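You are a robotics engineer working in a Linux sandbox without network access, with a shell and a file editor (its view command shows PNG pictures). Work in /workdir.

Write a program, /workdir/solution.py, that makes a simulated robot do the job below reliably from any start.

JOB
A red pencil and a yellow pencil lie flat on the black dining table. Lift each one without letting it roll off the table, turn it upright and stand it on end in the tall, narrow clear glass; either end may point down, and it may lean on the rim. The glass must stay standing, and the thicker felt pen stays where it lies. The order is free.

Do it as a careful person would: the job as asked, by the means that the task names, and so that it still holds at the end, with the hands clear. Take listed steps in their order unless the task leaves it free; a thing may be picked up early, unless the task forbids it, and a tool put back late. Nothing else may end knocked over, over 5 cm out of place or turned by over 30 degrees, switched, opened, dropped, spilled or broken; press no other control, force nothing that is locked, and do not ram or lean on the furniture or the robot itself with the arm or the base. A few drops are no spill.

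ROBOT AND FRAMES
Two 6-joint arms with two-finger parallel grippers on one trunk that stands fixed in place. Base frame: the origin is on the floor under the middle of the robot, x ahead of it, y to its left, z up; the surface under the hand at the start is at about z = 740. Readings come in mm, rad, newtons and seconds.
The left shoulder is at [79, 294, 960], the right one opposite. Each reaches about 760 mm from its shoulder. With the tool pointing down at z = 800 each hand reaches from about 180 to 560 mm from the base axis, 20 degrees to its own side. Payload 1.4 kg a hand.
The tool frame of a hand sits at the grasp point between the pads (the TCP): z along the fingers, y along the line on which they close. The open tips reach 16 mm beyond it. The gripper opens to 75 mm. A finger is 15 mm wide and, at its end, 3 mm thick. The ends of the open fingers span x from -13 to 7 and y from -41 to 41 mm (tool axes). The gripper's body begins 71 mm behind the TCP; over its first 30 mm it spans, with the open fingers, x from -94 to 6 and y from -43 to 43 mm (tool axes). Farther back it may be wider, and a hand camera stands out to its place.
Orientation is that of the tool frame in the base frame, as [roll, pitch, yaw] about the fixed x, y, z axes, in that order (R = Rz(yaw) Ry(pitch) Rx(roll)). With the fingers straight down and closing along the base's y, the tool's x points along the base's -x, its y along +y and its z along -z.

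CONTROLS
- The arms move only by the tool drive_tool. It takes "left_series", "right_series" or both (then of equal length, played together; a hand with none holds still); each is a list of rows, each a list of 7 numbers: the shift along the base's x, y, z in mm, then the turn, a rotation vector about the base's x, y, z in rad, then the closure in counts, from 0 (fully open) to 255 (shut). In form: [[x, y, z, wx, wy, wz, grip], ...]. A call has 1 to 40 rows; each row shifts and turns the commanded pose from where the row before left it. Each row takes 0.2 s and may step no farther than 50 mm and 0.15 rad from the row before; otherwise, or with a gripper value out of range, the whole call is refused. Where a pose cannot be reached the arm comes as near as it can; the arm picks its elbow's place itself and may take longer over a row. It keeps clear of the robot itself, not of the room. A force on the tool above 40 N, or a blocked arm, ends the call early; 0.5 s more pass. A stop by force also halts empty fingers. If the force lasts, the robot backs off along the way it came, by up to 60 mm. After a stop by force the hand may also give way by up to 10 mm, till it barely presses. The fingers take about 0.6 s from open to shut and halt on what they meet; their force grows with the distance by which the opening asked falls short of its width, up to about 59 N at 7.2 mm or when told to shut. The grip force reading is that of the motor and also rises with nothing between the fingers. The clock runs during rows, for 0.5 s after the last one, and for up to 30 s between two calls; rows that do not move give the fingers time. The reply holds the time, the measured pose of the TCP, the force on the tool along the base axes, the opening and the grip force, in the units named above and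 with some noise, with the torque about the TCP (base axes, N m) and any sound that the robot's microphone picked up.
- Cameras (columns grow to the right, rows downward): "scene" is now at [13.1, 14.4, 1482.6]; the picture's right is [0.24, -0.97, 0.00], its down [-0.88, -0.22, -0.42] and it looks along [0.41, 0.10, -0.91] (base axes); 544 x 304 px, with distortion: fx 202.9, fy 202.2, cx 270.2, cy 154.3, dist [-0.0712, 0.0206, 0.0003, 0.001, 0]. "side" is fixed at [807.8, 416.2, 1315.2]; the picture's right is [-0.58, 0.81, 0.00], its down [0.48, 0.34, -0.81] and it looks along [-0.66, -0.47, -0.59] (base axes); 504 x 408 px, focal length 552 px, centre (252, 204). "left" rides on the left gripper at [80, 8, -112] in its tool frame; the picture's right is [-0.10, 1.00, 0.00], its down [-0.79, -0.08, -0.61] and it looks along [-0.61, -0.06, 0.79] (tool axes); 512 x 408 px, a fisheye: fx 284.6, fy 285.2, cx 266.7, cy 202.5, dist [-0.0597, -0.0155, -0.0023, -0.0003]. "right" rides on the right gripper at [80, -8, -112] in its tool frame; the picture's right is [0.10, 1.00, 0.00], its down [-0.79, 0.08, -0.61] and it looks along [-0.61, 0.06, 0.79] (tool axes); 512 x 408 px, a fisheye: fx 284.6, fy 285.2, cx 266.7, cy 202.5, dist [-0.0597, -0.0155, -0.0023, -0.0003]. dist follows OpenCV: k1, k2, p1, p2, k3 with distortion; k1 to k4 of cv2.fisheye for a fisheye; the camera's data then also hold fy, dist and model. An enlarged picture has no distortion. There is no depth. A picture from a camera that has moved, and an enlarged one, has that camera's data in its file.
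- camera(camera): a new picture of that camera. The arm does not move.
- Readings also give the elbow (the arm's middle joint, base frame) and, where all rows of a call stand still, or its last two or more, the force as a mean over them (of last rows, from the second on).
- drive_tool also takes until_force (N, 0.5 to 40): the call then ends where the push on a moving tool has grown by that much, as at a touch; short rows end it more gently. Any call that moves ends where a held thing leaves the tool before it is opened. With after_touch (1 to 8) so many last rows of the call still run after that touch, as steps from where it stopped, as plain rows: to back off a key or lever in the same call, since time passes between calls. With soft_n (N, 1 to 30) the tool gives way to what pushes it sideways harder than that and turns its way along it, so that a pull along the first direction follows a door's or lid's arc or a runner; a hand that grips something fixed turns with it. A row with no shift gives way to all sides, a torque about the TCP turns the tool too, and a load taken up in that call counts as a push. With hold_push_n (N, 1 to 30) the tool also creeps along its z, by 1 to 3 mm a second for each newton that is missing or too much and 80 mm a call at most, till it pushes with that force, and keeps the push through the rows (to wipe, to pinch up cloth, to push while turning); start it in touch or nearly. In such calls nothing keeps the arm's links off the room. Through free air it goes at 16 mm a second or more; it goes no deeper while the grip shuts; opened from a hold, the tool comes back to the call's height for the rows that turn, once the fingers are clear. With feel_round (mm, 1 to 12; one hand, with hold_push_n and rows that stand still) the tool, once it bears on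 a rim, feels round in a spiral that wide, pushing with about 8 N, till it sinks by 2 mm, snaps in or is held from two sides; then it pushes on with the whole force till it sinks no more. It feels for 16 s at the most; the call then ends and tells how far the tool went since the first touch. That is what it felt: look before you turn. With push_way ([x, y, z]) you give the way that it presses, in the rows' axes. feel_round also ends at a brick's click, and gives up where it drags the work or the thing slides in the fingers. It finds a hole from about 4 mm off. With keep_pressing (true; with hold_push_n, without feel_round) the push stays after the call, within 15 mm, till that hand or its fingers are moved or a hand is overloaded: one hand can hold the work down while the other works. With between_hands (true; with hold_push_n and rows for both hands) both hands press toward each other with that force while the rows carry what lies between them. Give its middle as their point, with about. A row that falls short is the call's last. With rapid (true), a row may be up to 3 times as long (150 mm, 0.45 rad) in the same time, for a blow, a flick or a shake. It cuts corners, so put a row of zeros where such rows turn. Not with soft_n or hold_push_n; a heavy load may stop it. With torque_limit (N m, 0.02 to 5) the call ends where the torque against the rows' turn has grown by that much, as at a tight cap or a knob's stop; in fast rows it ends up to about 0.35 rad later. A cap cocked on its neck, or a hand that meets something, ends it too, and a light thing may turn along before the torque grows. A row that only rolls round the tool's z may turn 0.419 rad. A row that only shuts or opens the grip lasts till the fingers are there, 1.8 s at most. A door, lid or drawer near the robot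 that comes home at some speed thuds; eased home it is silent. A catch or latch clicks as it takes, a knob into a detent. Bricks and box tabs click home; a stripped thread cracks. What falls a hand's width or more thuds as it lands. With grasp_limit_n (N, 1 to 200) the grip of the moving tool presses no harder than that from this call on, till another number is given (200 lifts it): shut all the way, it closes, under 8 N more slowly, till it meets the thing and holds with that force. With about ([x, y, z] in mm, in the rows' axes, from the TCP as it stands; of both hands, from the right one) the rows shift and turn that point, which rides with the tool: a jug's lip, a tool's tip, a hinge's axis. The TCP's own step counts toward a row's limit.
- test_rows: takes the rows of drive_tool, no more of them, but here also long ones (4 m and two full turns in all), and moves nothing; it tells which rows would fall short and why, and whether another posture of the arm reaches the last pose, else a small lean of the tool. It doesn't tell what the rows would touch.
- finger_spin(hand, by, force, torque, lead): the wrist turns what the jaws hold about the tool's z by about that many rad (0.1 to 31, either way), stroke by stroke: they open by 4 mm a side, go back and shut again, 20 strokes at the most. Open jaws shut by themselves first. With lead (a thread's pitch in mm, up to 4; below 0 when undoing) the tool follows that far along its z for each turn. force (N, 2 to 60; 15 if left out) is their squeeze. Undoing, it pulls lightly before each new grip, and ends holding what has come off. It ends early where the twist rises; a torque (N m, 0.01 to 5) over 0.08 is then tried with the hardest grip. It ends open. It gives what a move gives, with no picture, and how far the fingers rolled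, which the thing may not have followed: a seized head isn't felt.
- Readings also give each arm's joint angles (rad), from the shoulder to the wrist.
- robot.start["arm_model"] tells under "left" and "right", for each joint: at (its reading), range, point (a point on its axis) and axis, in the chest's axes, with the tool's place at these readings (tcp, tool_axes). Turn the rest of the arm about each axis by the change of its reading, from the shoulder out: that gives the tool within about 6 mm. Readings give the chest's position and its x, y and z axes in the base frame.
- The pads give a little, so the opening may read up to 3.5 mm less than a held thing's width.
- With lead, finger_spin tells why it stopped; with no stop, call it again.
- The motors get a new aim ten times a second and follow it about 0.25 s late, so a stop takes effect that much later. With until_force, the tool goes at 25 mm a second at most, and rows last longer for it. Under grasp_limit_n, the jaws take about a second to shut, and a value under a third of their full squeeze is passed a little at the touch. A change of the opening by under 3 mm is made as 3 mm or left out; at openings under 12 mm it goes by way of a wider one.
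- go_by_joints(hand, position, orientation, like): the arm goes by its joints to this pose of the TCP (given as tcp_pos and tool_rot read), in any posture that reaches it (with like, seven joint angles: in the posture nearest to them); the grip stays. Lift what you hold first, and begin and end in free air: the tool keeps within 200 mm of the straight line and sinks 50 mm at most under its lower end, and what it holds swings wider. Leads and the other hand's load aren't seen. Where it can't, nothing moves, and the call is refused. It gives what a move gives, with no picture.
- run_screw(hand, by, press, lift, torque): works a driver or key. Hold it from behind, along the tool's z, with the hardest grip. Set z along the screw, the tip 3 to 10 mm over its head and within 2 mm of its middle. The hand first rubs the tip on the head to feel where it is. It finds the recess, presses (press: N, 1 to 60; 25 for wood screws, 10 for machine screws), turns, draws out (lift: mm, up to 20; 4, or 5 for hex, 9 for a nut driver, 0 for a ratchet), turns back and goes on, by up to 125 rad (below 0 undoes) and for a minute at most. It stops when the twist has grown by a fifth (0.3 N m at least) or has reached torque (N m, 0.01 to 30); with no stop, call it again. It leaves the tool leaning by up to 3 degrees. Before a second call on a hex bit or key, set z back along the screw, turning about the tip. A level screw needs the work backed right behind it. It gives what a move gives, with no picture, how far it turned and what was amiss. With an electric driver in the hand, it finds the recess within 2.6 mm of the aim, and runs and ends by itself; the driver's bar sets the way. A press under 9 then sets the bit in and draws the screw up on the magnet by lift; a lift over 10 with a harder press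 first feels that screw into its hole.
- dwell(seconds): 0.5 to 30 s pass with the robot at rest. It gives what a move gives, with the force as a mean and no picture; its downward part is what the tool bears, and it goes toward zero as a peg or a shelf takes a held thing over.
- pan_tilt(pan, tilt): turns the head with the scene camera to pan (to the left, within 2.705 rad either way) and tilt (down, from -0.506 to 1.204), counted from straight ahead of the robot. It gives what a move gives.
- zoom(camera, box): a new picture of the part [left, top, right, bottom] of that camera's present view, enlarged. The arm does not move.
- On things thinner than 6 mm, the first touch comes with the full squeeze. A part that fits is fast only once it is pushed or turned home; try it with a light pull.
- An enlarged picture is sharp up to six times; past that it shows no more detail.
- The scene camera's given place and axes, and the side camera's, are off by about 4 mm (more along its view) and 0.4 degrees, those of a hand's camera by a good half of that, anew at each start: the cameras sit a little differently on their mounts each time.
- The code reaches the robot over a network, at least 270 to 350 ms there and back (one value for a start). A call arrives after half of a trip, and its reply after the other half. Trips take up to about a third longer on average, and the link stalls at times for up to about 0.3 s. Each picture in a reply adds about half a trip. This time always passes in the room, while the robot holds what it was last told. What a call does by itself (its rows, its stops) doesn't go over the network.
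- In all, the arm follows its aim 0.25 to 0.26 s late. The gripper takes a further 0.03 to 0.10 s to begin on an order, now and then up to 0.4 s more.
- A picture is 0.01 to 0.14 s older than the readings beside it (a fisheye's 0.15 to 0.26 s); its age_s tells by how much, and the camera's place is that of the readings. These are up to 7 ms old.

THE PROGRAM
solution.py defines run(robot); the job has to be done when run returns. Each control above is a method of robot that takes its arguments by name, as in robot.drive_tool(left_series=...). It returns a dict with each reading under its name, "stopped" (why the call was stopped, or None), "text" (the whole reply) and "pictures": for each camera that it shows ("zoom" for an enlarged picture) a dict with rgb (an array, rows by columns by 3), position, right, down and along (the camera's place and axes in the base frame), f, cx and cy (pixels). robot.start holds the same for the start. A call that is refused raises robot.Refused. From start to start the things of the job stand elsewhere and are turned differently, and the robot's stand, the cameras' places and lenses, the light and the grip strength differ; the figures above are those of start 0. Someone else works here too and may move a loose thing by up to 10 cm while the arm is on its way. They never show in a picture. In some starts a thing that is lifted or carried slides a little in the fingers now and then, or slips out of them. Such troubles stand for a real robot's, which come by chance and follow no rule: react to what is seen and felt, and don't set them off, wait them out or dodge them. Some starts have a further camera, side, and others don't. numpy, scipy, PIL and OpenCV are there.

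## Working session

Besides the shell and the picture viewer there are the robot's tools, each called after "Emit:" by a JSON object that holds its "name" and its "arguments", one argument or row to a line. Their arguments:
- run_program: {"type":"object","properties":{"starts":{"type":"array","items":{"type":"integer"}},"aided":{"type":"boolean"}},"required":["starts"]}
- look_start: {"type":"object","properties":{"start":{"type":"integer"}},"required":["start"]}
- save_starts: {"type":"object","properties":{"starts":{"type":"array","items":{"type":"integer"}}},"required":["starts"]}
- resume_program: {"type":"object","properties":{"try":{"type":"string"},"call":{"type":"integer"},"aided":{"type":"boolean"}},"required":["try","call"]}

Start 0 reads:
t: 0.0
left_tcp_pos: [340.1, 202.0, 941.2]
left_tool_rot: [3.136, 0.002, 3.141]
left_wrist_force: [0.4, 0.8, -0.1]
left_moment: [0.01, -0.01, 0.01]
left_gripper_width: 74.9
left_finger_force: 0.1
left_joint angles: [0.297, 0.262, 0.0, 1.682, 1.196, 1.576, 0.297]
left_elbow: [144.1, 274.0, 1215.0]
right_tcp_pos: [269.9, -43.8, 941.3]
right_tool_rot: [3.14, 0.007, -3.138]
right_wrist_force: [-0.6, -0.2, -0.7]
right_moment: [0.05, 0.01, -0.03]
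right_gripper_width: 74.9
right_finger_force: 0.1
right_joint angles: [0.792, 0.342, 0.0, 1.574, 1.218, 1.574, 0.789]
right_elbow: [136.0, -222.9, 1208.8]
chest position: [-0.0, 0.1, 960.1]
chest axes: [[1.0, -0.0002, 0.0], [0.0002, 1.0, 0.0], [0.0, 0.0, 1.0]]
head pan, tilt: [0.239, 1.14]
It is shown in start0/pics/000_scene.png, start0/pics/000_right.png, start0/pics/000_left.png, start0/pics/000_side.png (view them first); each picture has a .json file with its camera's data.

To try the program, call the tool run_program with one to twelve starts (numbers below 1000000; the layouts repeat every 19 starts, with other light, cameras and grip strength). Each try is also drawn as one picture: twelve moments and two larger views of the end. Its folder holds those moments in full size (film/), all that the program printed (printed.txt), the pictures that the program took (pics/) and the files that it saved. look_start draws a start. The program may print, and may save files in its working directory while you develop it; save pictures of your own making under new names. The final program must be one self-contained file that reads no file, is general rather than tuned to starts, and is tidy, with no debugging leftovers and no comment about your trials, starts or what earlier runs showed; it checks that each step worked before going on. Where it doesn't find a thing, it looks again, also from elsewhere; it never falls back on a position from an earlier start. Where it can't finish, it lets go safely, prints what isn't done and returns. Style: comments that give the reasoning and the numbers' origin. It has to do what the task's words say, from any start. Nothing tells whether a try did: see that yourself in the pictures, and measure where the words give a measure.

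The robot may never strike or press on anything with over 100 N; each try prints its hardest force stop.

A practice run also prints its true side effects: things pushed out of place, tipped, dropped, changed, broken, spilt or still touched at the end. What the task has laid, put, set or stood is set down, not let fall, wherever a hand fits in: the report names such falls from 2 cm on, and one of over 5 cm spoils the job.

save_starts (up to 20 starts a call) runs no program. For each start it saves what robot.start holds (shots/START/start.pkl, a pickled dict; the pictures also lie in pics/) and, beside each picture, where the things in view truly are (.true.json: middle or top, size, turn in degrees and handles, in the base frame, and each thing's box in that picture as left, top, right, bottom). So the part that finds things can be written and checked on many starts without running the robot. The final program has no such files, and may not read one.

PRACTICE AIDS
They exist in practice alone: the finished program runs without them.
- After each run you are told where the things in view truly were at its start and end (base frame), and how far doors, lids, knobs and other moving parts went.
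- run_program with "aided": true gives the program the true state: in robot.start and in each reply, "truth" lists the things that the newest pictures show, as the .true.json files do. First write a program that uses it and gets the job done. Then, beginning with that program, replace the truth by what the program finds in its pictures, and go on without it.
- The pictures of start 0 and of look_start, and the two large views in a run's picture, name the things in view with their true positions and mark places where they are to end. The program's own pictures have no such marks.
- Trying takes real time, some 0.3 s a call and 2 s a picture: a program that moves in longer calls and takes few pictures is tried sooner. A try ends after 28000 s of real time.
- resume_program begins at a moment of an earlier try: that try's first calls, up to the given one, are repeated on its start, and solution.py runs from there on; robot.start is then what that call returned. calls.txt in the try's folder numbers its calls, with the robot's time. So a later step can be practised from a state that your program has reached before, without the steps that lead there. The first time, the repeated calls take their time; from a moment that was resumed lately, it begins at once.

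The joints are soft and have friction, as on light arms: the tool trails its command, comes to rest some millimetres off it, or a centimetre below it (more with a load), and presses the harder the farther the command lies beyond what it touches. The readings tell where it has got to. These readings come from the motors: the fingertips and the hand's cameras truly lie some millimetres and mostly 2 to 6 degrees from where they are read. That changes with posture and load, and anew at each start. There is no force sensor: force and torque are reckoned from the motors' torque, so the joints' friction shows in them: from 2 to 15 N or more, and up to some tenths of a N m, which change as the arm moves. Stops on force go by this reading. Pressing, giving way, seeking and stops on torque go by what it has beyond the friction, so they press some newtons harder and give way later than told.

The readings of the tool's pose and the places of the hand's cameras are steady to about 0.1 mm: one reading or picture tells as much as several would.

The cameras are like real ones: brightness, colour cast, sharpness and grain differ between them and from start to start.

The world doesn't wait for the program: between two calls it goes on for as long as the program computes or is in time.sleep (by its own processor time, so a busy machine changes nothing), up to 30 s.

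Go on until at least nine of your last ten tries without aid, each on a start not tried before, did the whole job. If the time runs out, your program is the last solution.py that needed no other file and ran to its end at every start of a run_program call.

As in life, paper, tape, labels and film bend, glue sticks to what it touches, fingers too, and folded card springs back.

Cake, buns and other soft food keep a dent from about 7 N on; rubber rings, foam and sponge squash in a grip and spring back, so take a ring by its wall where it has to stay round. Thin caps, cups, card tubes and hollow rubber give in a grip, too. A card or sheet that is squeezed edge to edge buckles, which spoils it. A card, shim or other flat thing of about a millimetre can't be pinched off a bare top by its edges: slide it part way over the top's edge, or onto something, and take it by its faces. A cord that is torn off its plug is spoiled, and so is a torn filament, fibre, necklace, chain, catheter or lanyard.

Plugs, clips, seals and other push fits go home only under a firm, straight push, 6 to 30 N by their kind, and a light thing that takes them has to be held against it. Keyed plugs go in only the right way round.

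```bash
cd /workdir; ls -laR . | head -60; for f in start0/pics/*.json; do echo $f; cat $f; echo; done; nproc; python3 -V; pip list 2>/dev/null | head -60
```

```text
.:
total 16
drwxr-xr-x  4 agent agent 4096 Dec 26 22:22 .
drwxr-xr-x 22 root  root  4096 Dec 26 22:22 ..
drwxr-xr-x  2 agent agent 4096 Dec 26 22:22 pics
drwxr-xr-x  3 agent agent 4096 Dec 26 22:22 start0

./pics:
total 8
drwxr-xr-x 2 agent agent 4096 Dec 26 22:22 .
drwxr-xr-x 4 agent agent 4096 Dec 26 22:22 ..

./start0:
total 12
drwxr-xr-x 3 agent agent 4096 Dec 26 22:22 .
drwxr-xr-x 4 agent agent 4096 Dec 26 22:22 ..
drwxr-xr-x 2 agent agent 4096 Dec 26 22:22 pics

./start0/pics:
total 1132
drwxr-xr-x 2 agent agent   4096 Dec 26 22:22 .
drwxr-xr-x 3 agent agent   4096 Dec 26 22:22 ..
-rw-r--r-- 1 agent agent    276 Jan  1  1970 000_left.json
-rw-r--r-- 1 agent agent 278417 Jan  1  1970 000_left.png
-rw-r--r-- 1 agent agent    275 Jan  1  1970 000_right.json
-rw-r--r-- 1 agent agent 273572 Jan  1  1970 000_right.png
-rw-r--r-- 1 agent agent    269 Jan  1  1970 000_scene.json
-rw-r--r-- 1 agent agent 245995 Jan  1  1970 000_scene.png
-rw-r--r-- 1 agent agent    196 Jan  1  1970 000_side.json
-rw-r--r-- 1 agent agent 329129 Jan  1  1970 000_side.png
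start0/pics/000_left.json
{"position": [260.6, 209.6, 1052.4], "right": [0.0956, 0.9954, 0.0049], "down": [0.7853, -0.0785, 0.6141], "along": [0.6117, -0.0548, -0.7893], "f": 284.6, "cx": 266.7, "cy": 202.5, "fy": 285.2, "dist": [-0.0597, -0.0155, -0.0023, -0.0003], "model": "fisheye", "age_s": 0.185}
start0/pics/000_right.json
{"position": [189.6, -51.8, 1051.6], "right": [-0.1022, 0.9947, 0.0004], "down": [0.7818, 0.0801, 0.6184], "along": [0.6151, 0.0636, -0.7858], "f": 284.6, "cx": 266.7, "cy": 202.5, "fy": 285.2, "dist": [-0.0597, -0.0155, -0.0023, -0.0003], "model": "fisheye", "age_s": 0.222}
start0/pics/000_scene.json
{"position": [13.1, 14.4, 1482.6], "right": [0.237, -0.9715, 0.0], "down": [-0.8827, -0.2153, -0.4177], "along": [0.4058, 0.099, -0.9086], "f": 202.9, "cx": 270.2, "cy": 154.3, "fy": 202.2, "dist": [-0.0712, 0.0206, 0.0003, 0.001, 0], "model": "radial", "age_s": 0.031}
start0/pics/000_side.json
{"position": [807.8, 416.2, 1315.2], "right": [-0.5803, 0.8144, 0.0], "down": [0.4828, 0.3441, -0.8053], "along": [-0.6558, -0.4673, -0.5929], "f": 552.1, "cx": 252.0, "cy": 204.0, "age_s": 0.077}
2
Python 3.13.15
```

View /workdir/start0/pics/000_scene.png

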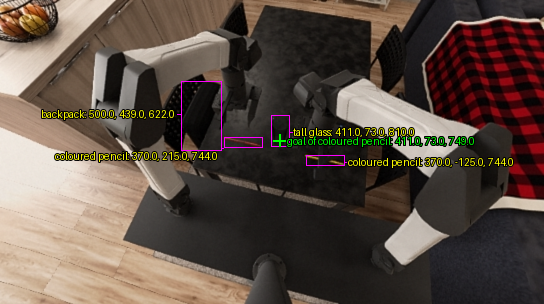

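View /workdir/start0/pics/000_right.png

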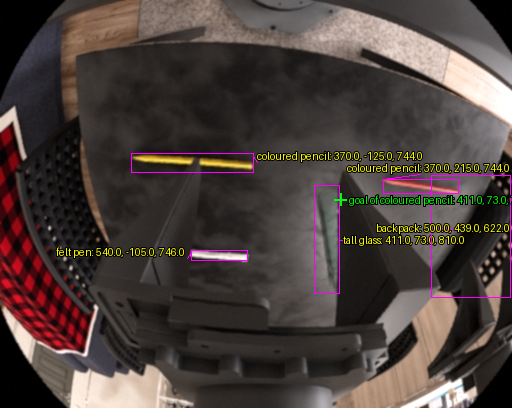

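View /workdir/start0/pics/000_left.png

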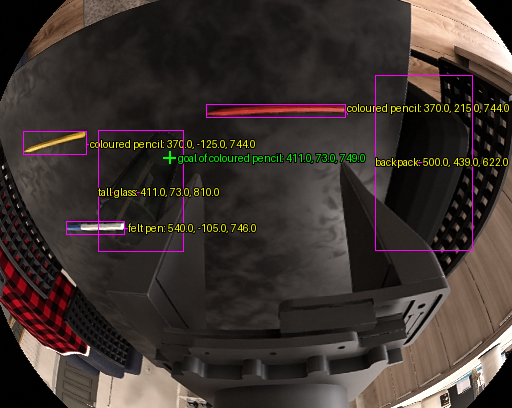

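View /workdir/start0/pics/000_side.png

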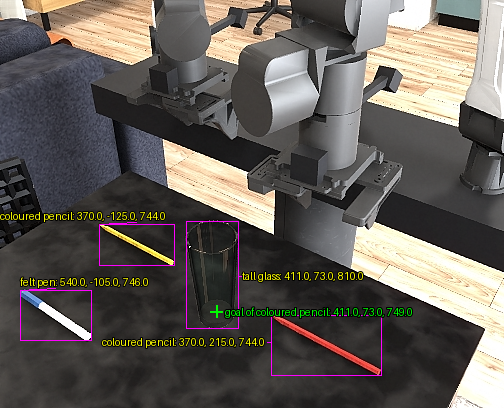

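Emit:
{"name": "save_starts", "arguments": {
  "starts": [0,1,2,3,4,5,6,7,8,9,10,11,12,13,14,15,16,17,18]
}}

```text
shots/0: start.pkl, pics/000_scene.true.json, pics/000_right.true.json, pics/000_left.true.json, pics/000_side.true.json
shots/1: start.pkl, pics/000_scene.true.json, pics/000_right.true.json, pics/000_left.true.json, pics/000_side.true.json
shots/2: start.pkl, pics/000_scene.true.json, pics/000_right.true.json, pics/000_left.true.json, pics/000_side.true.json
shots/3: start.pkl, pics/000_scene.true.json, pics/000_right.true.json, pics/000_left.true.json, pics/000_side.true.json
shots/4: start.pkl, pics/000_scene.true.json, pics/000_right.true.json, pics/000_left.true.json, pics/000_side.true.json
shots/5: start.pkl, pics/000_scene.true.json, pics/000_right.true.json, pics/000_left.true.json, pics/000_side.true.json
shots/6: start.pkl, pics/000_scene.true.json, pics/000_right.true.json, pics/000_left.true.json, pics/000_side.true.json
shots/7: start.pkl, pics/000_scene.true.json, pics/000_right.true.json, pics/000_left.true.json, pics/000_side.true.json
shots/8: start.pkl, pics/000_scene.true.json, pics/000_right.true.json, pics/000_left.true.json, pics/000_side.true.json
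shots/9: start.pkl, pics/000_scene.true.json, pics/000_right.true.json, pics/000_left.true.json, pics/000_side.true.json
shots/10: start.pkl, pics/000_scene.true.json, pics/000_right.true.json, pics/000_left.true.json, pics/000_side.true.json
shots/11: start.pkl, pics/000_scene.true.json, pics/000_right.true.json, pics/000_left.true.json, pics/000_side.true.json
shots/12: start.pkl, pics/000_scene.true.json, pics/000_right.true.json, pics/000_left.true.json, pics/000_side.true.json
shots/13: start.pkl, pics/000_scene.true.json, pics/000_right.true.json, pics/000_left.true.json, pics/000_side.true.json
shots/14: start.pkl, pics/000_scene.true.json, pics/000_right.true.json, pics/000_left.true.json, pics/000_side.true.json
shots/15: start.pkl, pics/000_scene.true.json, pics/000_right.true.json, pics/000_left.true.json, pics/000_side.true.json
shots/16: start.pkl, pics/000_scene.true.json, pics/000_right.true.json, pics/000_left.true.json, pics/000_side.true.json
shots/17: start.pkl, pics/000_scene.true.json, pics/000_right.true.json, pics/000_left.true.json, pics/000_side.true.json
shots/18: start.pkl, pics/000_scene.true.json, pics/000_right.true.json, pics/000_left.true.json, pics/000_side.true.json
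```

```bash
cd /workdir; cat shots/0/pics/000_scene.true.json; echo; cat shots/0/pics/000_left.true.json; echo; python3 -c "
import pickle, numpy as np
d=pickle.load(open('shots/0/start.pkl','rb'))
for k,v in d.items():
    if k=='pictures':
        for c,p in v.items(): print(c,{a:(b if a!='rgb' else b.shape) for a,b in p.items()})
    else: print(k,':',v)
"; python3 -c "import cv2,scipy,numpy,PIL;print(cv2.__version__,scipy.__version__,numpy.__version__,PIL.__version__)"; python3 -c "import matplotlib"; free -g
```

```text
{"time_s": 0.0, "things": [{"name": "coloured pencil", "centre": [370.0, 215.0, 744.0], "size": [160.0, 8.0, 7.0], "yaw": -90.0, "tilt": 0, "foot_top_z": [740.0, 747.0], "box": [224, 137, 262, 147]}, {"name": "tall glass", "top": [411.0, 73.0, 749.0], "size": [32.0, 32.0], "yaw": 2.0}, {"name": "coloured pencil", "centre": [370.0, -125.0, 744.0], "size": [160.0, 8.0, 7.0], "yaw": -90.0, "tilt": 0, "foot_top_z": [740.0, 747.0], "box": [306, 155, 344, 165]}, {"name": "tall glass", "centre": [411.0, 73.0, 810.0], "size": [64.0, 62.0, 140.0], "yaw": 2.0, "tilt": 0, "foot_top_z": [740.0, 881.0], "box": [271, 115, 289, 146]}, {"name": "felt pen", "centre": [540.0, -105.0, 746.0], "size": [135.0, 12.0, 11.0], "yaw": -90.0, "tilt": 0, "foot_top_z": [740.0, 751.0]}, {"name": "backpack", "centre": [500.0, 439.0, 622.0], "corners": [[620.0, 389.0, 572.0], [620.0, 491.0, 508.0], [380.0, 491.0, 508.0], [380.0, 389.0, 573.0]], "top_z": 787.0, "box": [181, 81, 221, 150]}]}
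{"time_s": 0.0, "things": [{"name": "coloured pencil", "centre": [370.0, 215.0, 744.0], "size": [160.0, 8.0, 7.0], "yaw": -90.0, "tilt": 0, "foot_top_z": [740.0, 747.0], "box": [206, 104, 345, 117]}, {"name": "tall glass", "top": [411.0, 73.0, 749.0], "size": [32.0, 32.0], "yaw": 2.0}, {"name": "coloured pencil", "centre": [370.0, -125.0, 744.0], "size": [160.0, 8.0, 7.0], "yaw": -90.0, "tilt": 0, "foot_top_z": [740.0, 747.0], "box": [23, 131, 86, 154]}, {"name": "tall glass", "centre": [411.0, 73.0, 810.0], "size": [64.0, 62.0, 140.0], "yaw": 2.0, "tilt": 0, "foot_top_z": [740.0, 881.0], "box": [98, 130, 183, 251]}, {"name": "felt pen", "centre": [540.0, -105.0, 746.0], "size": [135.0, 12.0, 11.0], "yaw": -90.0, "tilt": 0, "foot_top_z": [740.0, 751.0], "box": [66, 221, 124, 234]}, {"name": "backpack", "centre": [500.0, 439.0, 622.0], "corners": [[620.0, 389.0, 572.0], [620.0, 491.0, 508.0], [380.0, 491.0, 508.0], [380.0, 389.0, 573.0]], "top_z": 787.0, "box": [375, 75, 472, 250]}]}
stopped : None
text : t: 0.0
left_tcp_pos: [340.1, 202.0, 941.2]
left_tool_rot: [3.136, 0.002, 3.141]
left_wrist_force: [0.4, 0.8, -0.1]
left_moment: [0.01, -0.01, 0.01]
left_gripper_width: 74.9
left_finger_force: 0.1
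left_joint angles: [0.297, 0.262, 0.0, 1.682, 1.196, 1.576, 0.297]
left_elbow: [144.1, 274.0, 1215.0]
right_tcp_pos: [269.9, -43.8, 941.3]
right_tool_rot: [3.14, 0.007, -3.138]
right_wrist_force: [-0.6, -0.2, -0.7]
right_moment: [0.05, 0.01, -0.03]
right_gripper_width: 74.9
right_finger_force: 0.1
right_joint angles: [0.792, 0.342, 0.0, 1.574, 1.218, 1.574, 0.789]
right_elbow: [136.0, -222.9, 1208.8]
chest position: [-0.0, 0.1, 960.1]
chest axes: [[1.0, -0.0002, 0.0], [0.0002, 1.0, 0.0], [0.0, 0.0, 1.0]]
head pan, tilt: [0.239, 1.14]
t : 0.0
left_tcp_pos : [340.1, 202.0, 941.2]
left_tool_rot : [3.136, 0.002, 3.141]
left_wrist_force : [0.4, 0.8, -0.1]
left_moment : [0.01, -0.01, 0.01]
left_gripper_width : 74.9
left_finger_force : 0.1
left_joint angles : [0.297, 0.262, 0.0, 1.682, 1.196, 1.576, 0.297]
left_elbow : [144.1, 274.0, 1215.0]
right_tcp_pos : [269.9, -43.8, 941.3]
right_tool_rot : [3.14, 0.007, -3.138]
right_wrist_force : [-0.6, -0.2, -0.7]
right_moment : [0.05, 0.01, -0.03]
right_gripper_width : 74.9
right_finger_force : 0.1
right_joint angles : [0.792, 0.342, 0.0, 1.574, 1.218, 1.574, 0.789]
right_elbow : [136.0, -222.9, 1208.8]
chest position : [-0.0, 0.1, 960.1]
chest axes : [[1.0, -0.0002, 0.0], [0.0002, 1.0, 0.0], [0.0, 0.0, 1.0]]
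head pan, tilt : [0.239, 1.14]
scene {'position': array([  13.1,   14.4, 1482.6]), 'right': array([ 0.237 , -0.9715,  0.    ]), 'down': array([-0.8827, -0.2153, -0.4177]), 'along': array([ 0.4058,  0.099 , -0.9086]), 'f': 202.9, 'cx': 270.2, 'cy': 154.3, 'fy': 202.2, 'dist': array([-0.0712,  0.0206,  0.0003,  0.001 ,  0.    ]), 'model': 'radial', 'age_s': 0.031, 'rgb': (304, 544, 3)}
right {'position': array([ 189.6,  -51.8, 1051.6]), 'right': array([-1.022e-01,  9.947e-01,  4.000e-04]), 'down': array([0.7818, 0.0801, 0.6184]), 'along': array([ 0.6151,  0.0636, -0.7858]), 'f': 284.6, 'cx': 266.7, 'cy': 202.5, 'fy': 285.2, 'dist': array([-0.0597, -0.0155, -0.0023, -0.0003]), 'model': 'fisheye', 'age_s': 0.222, 'rgb': (408, 512, 3)}
left {'position': array([ 260.6,  209.6, 1052.4]), 'right': array([0.0956, 0.9954, 0.0049]), 'down': array([ 0.7853, -0.0785,  0.6141]), 'along': array([ 0.6117, -0.0548, -0.7893]), 'f': 284.6, 'cx': 266.7, 'cy': 202.5, 'fy': 285.2, 'dist': array([-0.0597, -0.0155, -0.0023, -0.0003]), 'model': 'fisheye', 'age_s': 0.185, 'rgb': (408, 512, 3)}
side {'position': array([ 807.8,  416.2, 1315.2]), 'right': array([-0.5803,  0.8144,  0.    ]), 'down': array([ 0.4828,  0.3441, -0.8053]), 'along': array([-0.6558, -0.4673, -0.5929]), 'f': 552.1, 'cx': 252.0, 'cy': 204.0, 'age_s': 0.077, 'rgb': (408, 504, 3)}
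arm_model : {'left': {'at': [0.29636, 0.26128, 0.0, 1.68337, 1.19607, 1.57603, 0.29653], 'range': [[-2.58309, 3.01942], [-1.53589, 2.05949], [0.0, 0.0], [0.03491, 3.05433], [-1.53589, 1.53589], [0.03491, 3.10669], [-2.05949, 2.05949]], 'point': [[60.0, 300.0, -40.9], [79.1, 294.1, 0.0], [79.1, 294.1, 0.0], [144.4, 274.2, 255.0], [383.5, 201.2, 221.4], [421.3, 189.7, 147.4], [383.6, 201.4, 112.1]], 'axis': [[0.0, 0.0, -1.0], [0.292, 0.9564, 0.0], [0.0, 0.0, 0.0], [0.292, 0.9564, 0.0], [0.292, 0.9564, 0.0], [0.9564, -0.292, 0.0008], [-0.0023, -0.0047, 1.0]], 'slides': [False, False, False, False, False, False, False], 'tcp': [339.9, 202.0, -19.0], 'tool_axes': [[-1.0, -0.0002, -0.0023], [-0.0002, 1.0, 0.0047], [0.0023, 0.0047, -1.0]]}, 'right': {'at': [0.79186, 0.34208, 0.0, 1.57499, 1.21859, 1.57499, 0.78854], 'range': [[-2.58309, 3.01942], [-1.53589, 2.05949], [0.0, 0.0], [0.03491, 3.05433], [-1.53589, 1.53589], [0.03491, 3.10669], [-2.05949, 2.05949]], 'point': [[60.0, -300.0, -40.9], [74.0, -285.7, 0.0], [74.0, -285.7, 0.0], [136.3, -222.7, 248.7], [312.5, -44.2, 222.0], [340.5, -15.8, 148.2], [313.0, -43.9, 112.7]], 'axis': [[0.0, 0.0, 1.0], [-0.7117, 0.7025, 0.0], [0.0, 0.0, 0.0], [-0.7117, 0.7025, 0.0], [-0.7117, 0.7025, 0.0], [-0.7025, -0.7116, -0.0059], [0.0071, 0.0013, -1.0]], 'slides': [False, False, False, False, False, False, False], 'tcp': [270.0, -43.9, -18.7], 'tool_axes': [[-1.0, -0.0032, -0.0071], [-0.0032, 1.0, 0.0012], [0.0071, 0.0013, -1.0]]}}
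4.12.0 1.16.1 2.3.5 12.3.0
               total        used        free      shared  buff/cache   available
Mem:               3           0           3           0           0           3
Swap:              0           0           0Traceback (most recent call last):
  File "<string>", line 1, in <module>
    import matplotlib
ModuleNotFoundError: No module named 'matplotlib'
```

```bash
cd /workdir; python3 -c "
import pickle, json, glob, numpy as np
for s in range(19):
    d=pickle.load(open(f'shots/{s}/start.pkl','rb'))
    th={}
    for f in glob.glob(f'shots/{s}/pics/*.true.json'):
        for t in json.load(open(f))['things']:
            if 'centre' in t: th[(t['name'],tuple(t['centre']))]=t
    print(s, list(d['pictures']), d['left_tcp_pos'], d['right_tcp_pos'], d['chest position'], d['head pan, tilt'])
    for k,t in sorted(th.items()): print('    ',t['name'],t['centre'],t.get('size'),t.get('yaw'),t.get('foot_top_z'))
"
```

```text
0 ['scene', 'right', 'left', 'side'] [340.1, 202.0, 941.2] [269.9, -43.8, 941.3] [-0.0, 0.1, 960.1] [0.239, 1.14]
     backpack [500.0, 439.0, 622.0] None None None
     coloured pencil [370.0, -125.0, 744.0] [160.0, 8.0, 7.0] -90.0 [740.0, 747.0]
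     coloured pencil [370.0, 215.0, 744.0] [160.0, 8.0, 7.0] -90.0 [740.0, 747.0]
     felt pen [540.0, -105.0, 746.0] [135.0, 12.0, 11.0] -90.0 [740.0, 751.0]
     tall glass [411.0, 73.0, 810.0] [64.0, 62.0, 140.0] 2.0 [740.0, 881.0]
1 ['scene', 'right', 'left', 'side'] [368.4, 144.9, 941.8] [304.4, -136.0, 976.2] [-0.1, 0.1, 960.0] [-0.431, 1.075]
     backpack [600.0, 339.0, 622.0] None None None
     coloured pencil [470.0, -225.0, 744.0] [160.0, 8.0, 7.0] -90.0 [740.0, 747.0]
     coloured pencil [470.0, 115.0, 744.0] [160.0, 8.0, 7.0] -90.0 [740.0, 747.0]
     felt pen [640.0, -205.0, 746.0] [135.0, 12.0, 11.0] -90.0 [740.0, 751.0]
     tall glass [513.0, -31.0, 810.0] [64.0, 62.0, 140.0] -174.0 [740.0, 881.0]
2 ['scene', 'right', 'left', 'side'] [300.3, 146.1, 970.2] [253.6, -97.1, 1012.7] [0.1, 0.0, 960.0] [-0.044, 1.042]
     coloured pencil [420.0, -175.0, 744.0] [160.0, 8.0, 7.0] -90.0 [740.0, 747.0]
     coloured pencil [420.0, 165.0, 744.0] [160.0, 8.0, 7.0] -90.0 [740.0, 747.0]
     felt pen [590.0, -155.0, 746.0] [135.0, 12.0, 11.0] -90.0 [740.0, 751.0]
     tall glass [488.0, 17.0, 810.0] [64.0, 62.0, 140.0] 88.0 [740.0, 881.0]
3 ['scene', 'right', 'left', 'side'] [276.4, 443.9, 998.1] [346.4, -230.6, 996.0] [-0.1, 0.1, 960.0] [-0.166, 0.941]
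     coloured pencil [470.0, -225.0, 744.0] [160.0, 8.0, 7.0] -90.0 [740.0, 747.0]
     coloured pencil [470.0, 115.0, 744.0] [160.0, 8.0, 7.0] -90.0 [740.0, 747.0]
     felt pen [640.0, -205.0, 746.0] [135.0, 12.0, 11.0] -90.0 [740.0, 751.0]
     tall glass [493.0, -31.0, 810.0] [64.0, 62.0, 140.0] 6.0 [740.0, 881.0]
4 ['scene', 'right', 'left', 'side'] [348.9, 495.9, 942.8] [296.7, -151.8, 978.4] [-0.0, 0.0, 959.9] [0.04, 1.164]
     backpack [550.0, 339.0, 622.0] None None None
     coloured pencil [420.0, -225.0, 744.0] [160.0, 8.0, 7.0] -90.0 [740.0, 747.0]
     coloured pencil [420.0, 115.0, 744.0] [160.0, 8.0, 7.0] -90.0 [740.0, 747.0]
     felt pen [590.0, -205.0, 746.0] [135.0, 12.0, 11.0] -90.0 [740.0, 751.0]
     tall glass [409.0, -28.0, 810.0] [64.0, 62.0, 140.0] -93.0 [740.0, 881.0]
5 ['scene', 'right', 'left', 'side'] [324.1, 83.5, 941.7] [306.2, -134.8, 983.3] [-0.0, 0.1, 959.8] [0.358, 0.991]
     backpack [500.0, 339.0, 622.0] None None None
     coloured pencil [370.0, -225.0, 744.0] [160.0, 8.0, 7.0] -90.0 [740.0, 747.0]
     coloured pencil [370.0, 115.0, 744.0] [160.0, 8.0, 7.0] -90.0 [740.0, 747.0]
     felt pen [540.0, -205.0, 746.0] [135.0, 12.0, 11.0] -90.0 [740.0, 751.0]
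     tall glass [446.0, -27.0, 810.0] [64.0, 62.0, 140.0] 89.0 [740.0, 881.0]
6 ['scene', 'right', 'left', 'side'] [286.9, 173.2, 1007.0] [326.1, -79.0, 941.3] [-0.0, 0.0, 959.9] [0.435, 1.201]
     coloured pencil [370.0, -125.0, 744.0] [160.0, 8.0, 7.0] -90.0 [740.0, 747.0]
     coloured pencil [370.0, 215.0, 744.0] [160.0, 8.0, 7.0] -90.0 [740.0, 747.0]
     felt pen [540.0, -105.0, 746.0] [135.0, 12.0, 11.0] -90.0 [740.0, 751.0]
     tall glass [420.0, 68.0, 810.0] [64.0, 62.0, 140.0] -2.0 [740.0, 881.0]
7 ['scene', 'right', 'left', 'side'] [297.2, 154.4, 995.1] [366.6, -147.2, 941.7] [0.0, 0.0, 960.0] [-0.141, 1.073]
     coloured pencil [420.0, -175.0, 744.0] [160.0, 8.0, 7.0] -90.0 [740.0, 747.0]
     coloured pencil [420.0, 165.0, 744.0] [160.0, 8.0, 7.0] -90.0 [740.0, 747.0]
     felt pen [590.0, -155.0, 746.0] [135.0, 12.0, 11.0] -90.0 [740.0, 751.0]
     tall glass [465.0, 24.0, 810.0] [64.0, 62.0, 140.0] -179.0 [740.0, 881.0]
8 ['scene', 'right', 'left', 'side'] [251.3, 105.2, 1014.3] [260.5, -81.6, 1011.8] [0.2, 0.1, 960.1] [0.298, 1.194]
     coloured pencil [370.0, -175.0, 744.0] [160.0, 8.0, 7.0] -90.0 [740.0, 747.0]
     coloured pencil [370.0, 165.0, 744.0] [160.0, 8.0, 7.0] -90.0 [740.0, 747.0]
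     felt pen [540.0, -155.0, 746.0] [135.0, 12.0, 11.0] -90.0 [740.0, 751.0]
     tall glass [444.0, 21.0, 810.0] [64.0, 62.0, 140.0] 92.0 [740.0, 881.0]
9 ['scene', 'right', 'left', 'side'] [321.8, 75.7, 941.3] [345.2, -192.3, 941.1] [0.1, -0.2, 960.0] [-0.089, 1.063]
     coloured pencil [420.0, -225.0, 744.0] [160.0, 8.0, 7.0] -90.0 [740.0, 747.0]
     coloured pencil [420.0, 115.0, 744.0] [160.0, 8.0, 7.0] -90.0 [740.0, 747.0]
     felt pen [590.0, -205.0, 746.0] [135.0, 12.0, 11.0] -90.0 [740.0, 751.0]
     tall glass [478.0, -33.0, 810.0] [64.0, 62.0, 140.0] 3.0 [740.0, 881.0]
10 ['scene', 'right', 'left', 'side'] [258.5, 463.8, 1003.3] [259.6, -83.5, 987.2] [0.0, 0.1, 959.7] [0.012, 1.045]
     coloured pencil [470.0, -175.0, 744.0] [160.0, 8.0, 7.0] -90.0 [740.0, 747.0]
     coloured pencil [470.0, 165.0, 744.0] [160.0, 8.0, 7.0] -90.0 [740.0, 747.0]
     tall glass [512.0, 19.0, 810.0] [64.0, 62.0, 140.0] -88.0 [740.0, 881.0]
11 ['scene', 'right', 'left', 'side'] [310.4, 125.0, 997.5] [309.7, -120.5, 982.0] [0.0, 0.0, 960.0] [-0.068, 0.867]
     coloured pencil [420.0, -175.0, 744.0] [160.0, 8.0, 7.0] -90.0 [740.0, 747.0]
     coloured pencil [420.0, 165.0, 744.0] [160.0, 8.0, 7.0] -90.0 [740.0, 747.0]
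     felt pen [590.0, -155.0, 746.0] [135.0, 12.0, 11.0] -90.0 [740.0, 751.0]
     tall glass [486.0, 18.0, 810.0] [64.0, 62.0, 140.0] -89.0 [740.0, 881.0]
12 ['scene', 'right', 'left', 'side'] [357.4, 167.4, 941.1] [325.0, -76.3, 941.0] [-0.0, -0.1, 960.0] [0.024, 1.082]
     coloured pencil [420.0, -125.0, 744.0] [160.0, 8.0, 7.0] -90.0 [740.0, 747.0]
     coloured pencil [420.0, 215.0, 744.0] [160.0, 8.0, 7.0] -90.0 [740.0, 747.0]
     felt pen [590.0, -105.0, 746.0] [135.0, 12.0, 11.0] -90.0 [740.0, 751.0]
     tall glass [567.0, 72.0, 810.0] [64.0, 62.0, 140.0] -90.0 [740.0, 881.0]
13 ['scene', 'right', 'left', 'side'] [303.1, 140.0, 973.7] [297.6, -149.8, 999.3] [0.0, 0.1, 960.1] [0.054, 0.955]
     coloured pencil [420.0, -175.0, 744.0] [160.0, 8.0, 7.0] -90.0 [740.0, 747.0]
     coloured pencil [420.0, 165.0, 744.0] [160.0, 8.0, 7.0] -90.0 [740.0, 747.0]
     felt pen [590.0, -155.0, 746.0] [135.0, 12.0, 11.0] -90.0 [740.0, 751.0]
     tall glass [562.0, 19.0, 810.0] [64.0, 62.0, 140.0] -176.0 [740.0, 881.0]
14 ['scene', 'right', 'left', 'side'] [312.4, 117.2, 995.6] [367.5, -142.9, 941.0] [0.1, -0.0, 960.0] [-0.209, 0.86]
     coloured pencil [420.0, -175.0, 744.0] [160.0, 8.0, 7.0] -90.0 [740.0, 747.0]
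     coloured pencil [420.0, 165.0, 744.0] [160.0, 8.0, 7.0] -90.0 [740.0, 747.0]
     felt pen [590.0, -155.0, 746.0] [135.0, 12.0, 11.0] -90.0 [740.0, 751.0]
     tall glass [432.0, 21.0, 810.0] [64.0, 62.0, 140.0] -177.0 [740.0, 881.0]
15 ['scene', 'right', 'left', 'side'] [327.3, 522.7, 941.9] [351.6, -179.0, 941.5] [0.1, 0.0, 960.1] [-0.023, 1.154]
     backpack [600.0, 389.0, 622.0] None None None
     coloured pencil [470.0, -175.0, 744.0] [160.0, 8.0, 7.0] -90.0 [740.0, 747.0]
     coloured pencil [470.0, 165.0, 744.0] [160.0, 8.0, 7.0] -90.0 [740.0, 747.0]
     felt pen [640.0, -155.0, 746.0] [135.0, 12.0, 11.0] -90.0 [740.0, 751.0]
     tall glass [540.0, -5.0, 810.0] [64.0, 62.0, 140.0] -90.0 [740.0, 881.0]
16 ['scene', 'right', 'left', 'side'] [313.0, 113.4, 994.9] [293.4, -159.7, 1011.7] [0.0, 0.0, 960.1] [0.105, 0.904]
     coloured pencil [420.0, -175.0, 744.0] [160.0, 8.0, 7.0] -90.0 [740.0, 747.0]
     coloured pencil [420.0, 165.0, 744.0] [160.0, 8.0, 7.0] -90.0 [740.0, 747.0]
     felt pen [590.0, -155.0, 746.0] [135.0, 12.0, 11.0] -90.0 [740.0, 751.0]
     tall glass [490.0, -5.0, 810.0] [64.0, 62.0, 140.0] -90.0 [740.0, 881.0]
17 ['scene', 'right', 'left', 'side'] [303.4, 141.8, 1006.9] [346.6, -185.9, 940.9] [-0.1, 0.1, 959.9] [-0.298, 1.138]
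     coloured pencil [470.0, -175.0, 744.0] [160.0, 8.0, 7.0] -90.0 [740.0, 747.0]
     coloured pencil [470.0, 165.0, 744.0] [160.0, 8.0, 7.0] -90.0 [740.0, 747.0]
     felt pen [640.0, -155.0, 746.0] [135.0, 12.0, 11.0] -90.0 [740.0, 751.0]
     tall glass [540.0, -5.0, 810.0] [64.0, 62.0, 140.0] -90.0 [740.0, 881.0]
18 ['scene', 'right', 'left', 'side'] [351.9, 180.1, 962.8] [308.5, -125.2, 971.7] [-0.1, 0.1, 959.8] [0.003, 0.955]
     backpack [550.0, 389.0, 622.0] None None None
     coloured pencil [420.0, -175.0, 744.0] [160.0, 8.0, 7.0] -90.0 [740.0, 747.0]
     coloured pencil [420.0, 165.0, 744.0] [160.0, 8.0, 7.0] -90.0 [740.0, 747.0]
     felt pen [590.0, -155.0, 746.0] [135.0, 12.0, 11.0] -90.0 [740.0, 751.0]
     tall glass [490.0, -5.0, 810.0] [64.0, 62.0, 140.0] -90.0 [740.0, 881.0]
```

```bash
cd /workdir; mkdir -p dev; cat > dev/mont.py <<'E'
import pickle, numpy as np, cv2, sys
def mont(ims, cols):
    h=max(i.shape[0] for i in ims); w=max(i.shape[1] for i in ims)
    rows=(len(ims)+cols-1)//cols
    o=np.zeros((rows*h,cols*w,3),np.uint8)
    for k,i in enumerate(ims):
        r,c=divmod(k,cols); o[r*h:r*h+i.shape[0],c*w:c*w+i.shape[1]]=i
    return o
if __name__=='__main__':
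    for cam in ['scene','left','right','side']:
        ims=[]
        for s in range(12):
            d=pickle.load(open(f'shots/{s}/start.pkl','rb'))
            if cam in d['pictures']:
                i=d['pictures'][cam]['rgb'][:,:,::-1].copy()
                cv2.putText(i,str(s),(5,20),0,0.7,(0,255,0),2); ims.append(i)
        cv2.imwrite(f'dev/m_{cam}.png',mont(ims,3))
E
python3 dev/mont.py
```

```text
(no output)
```

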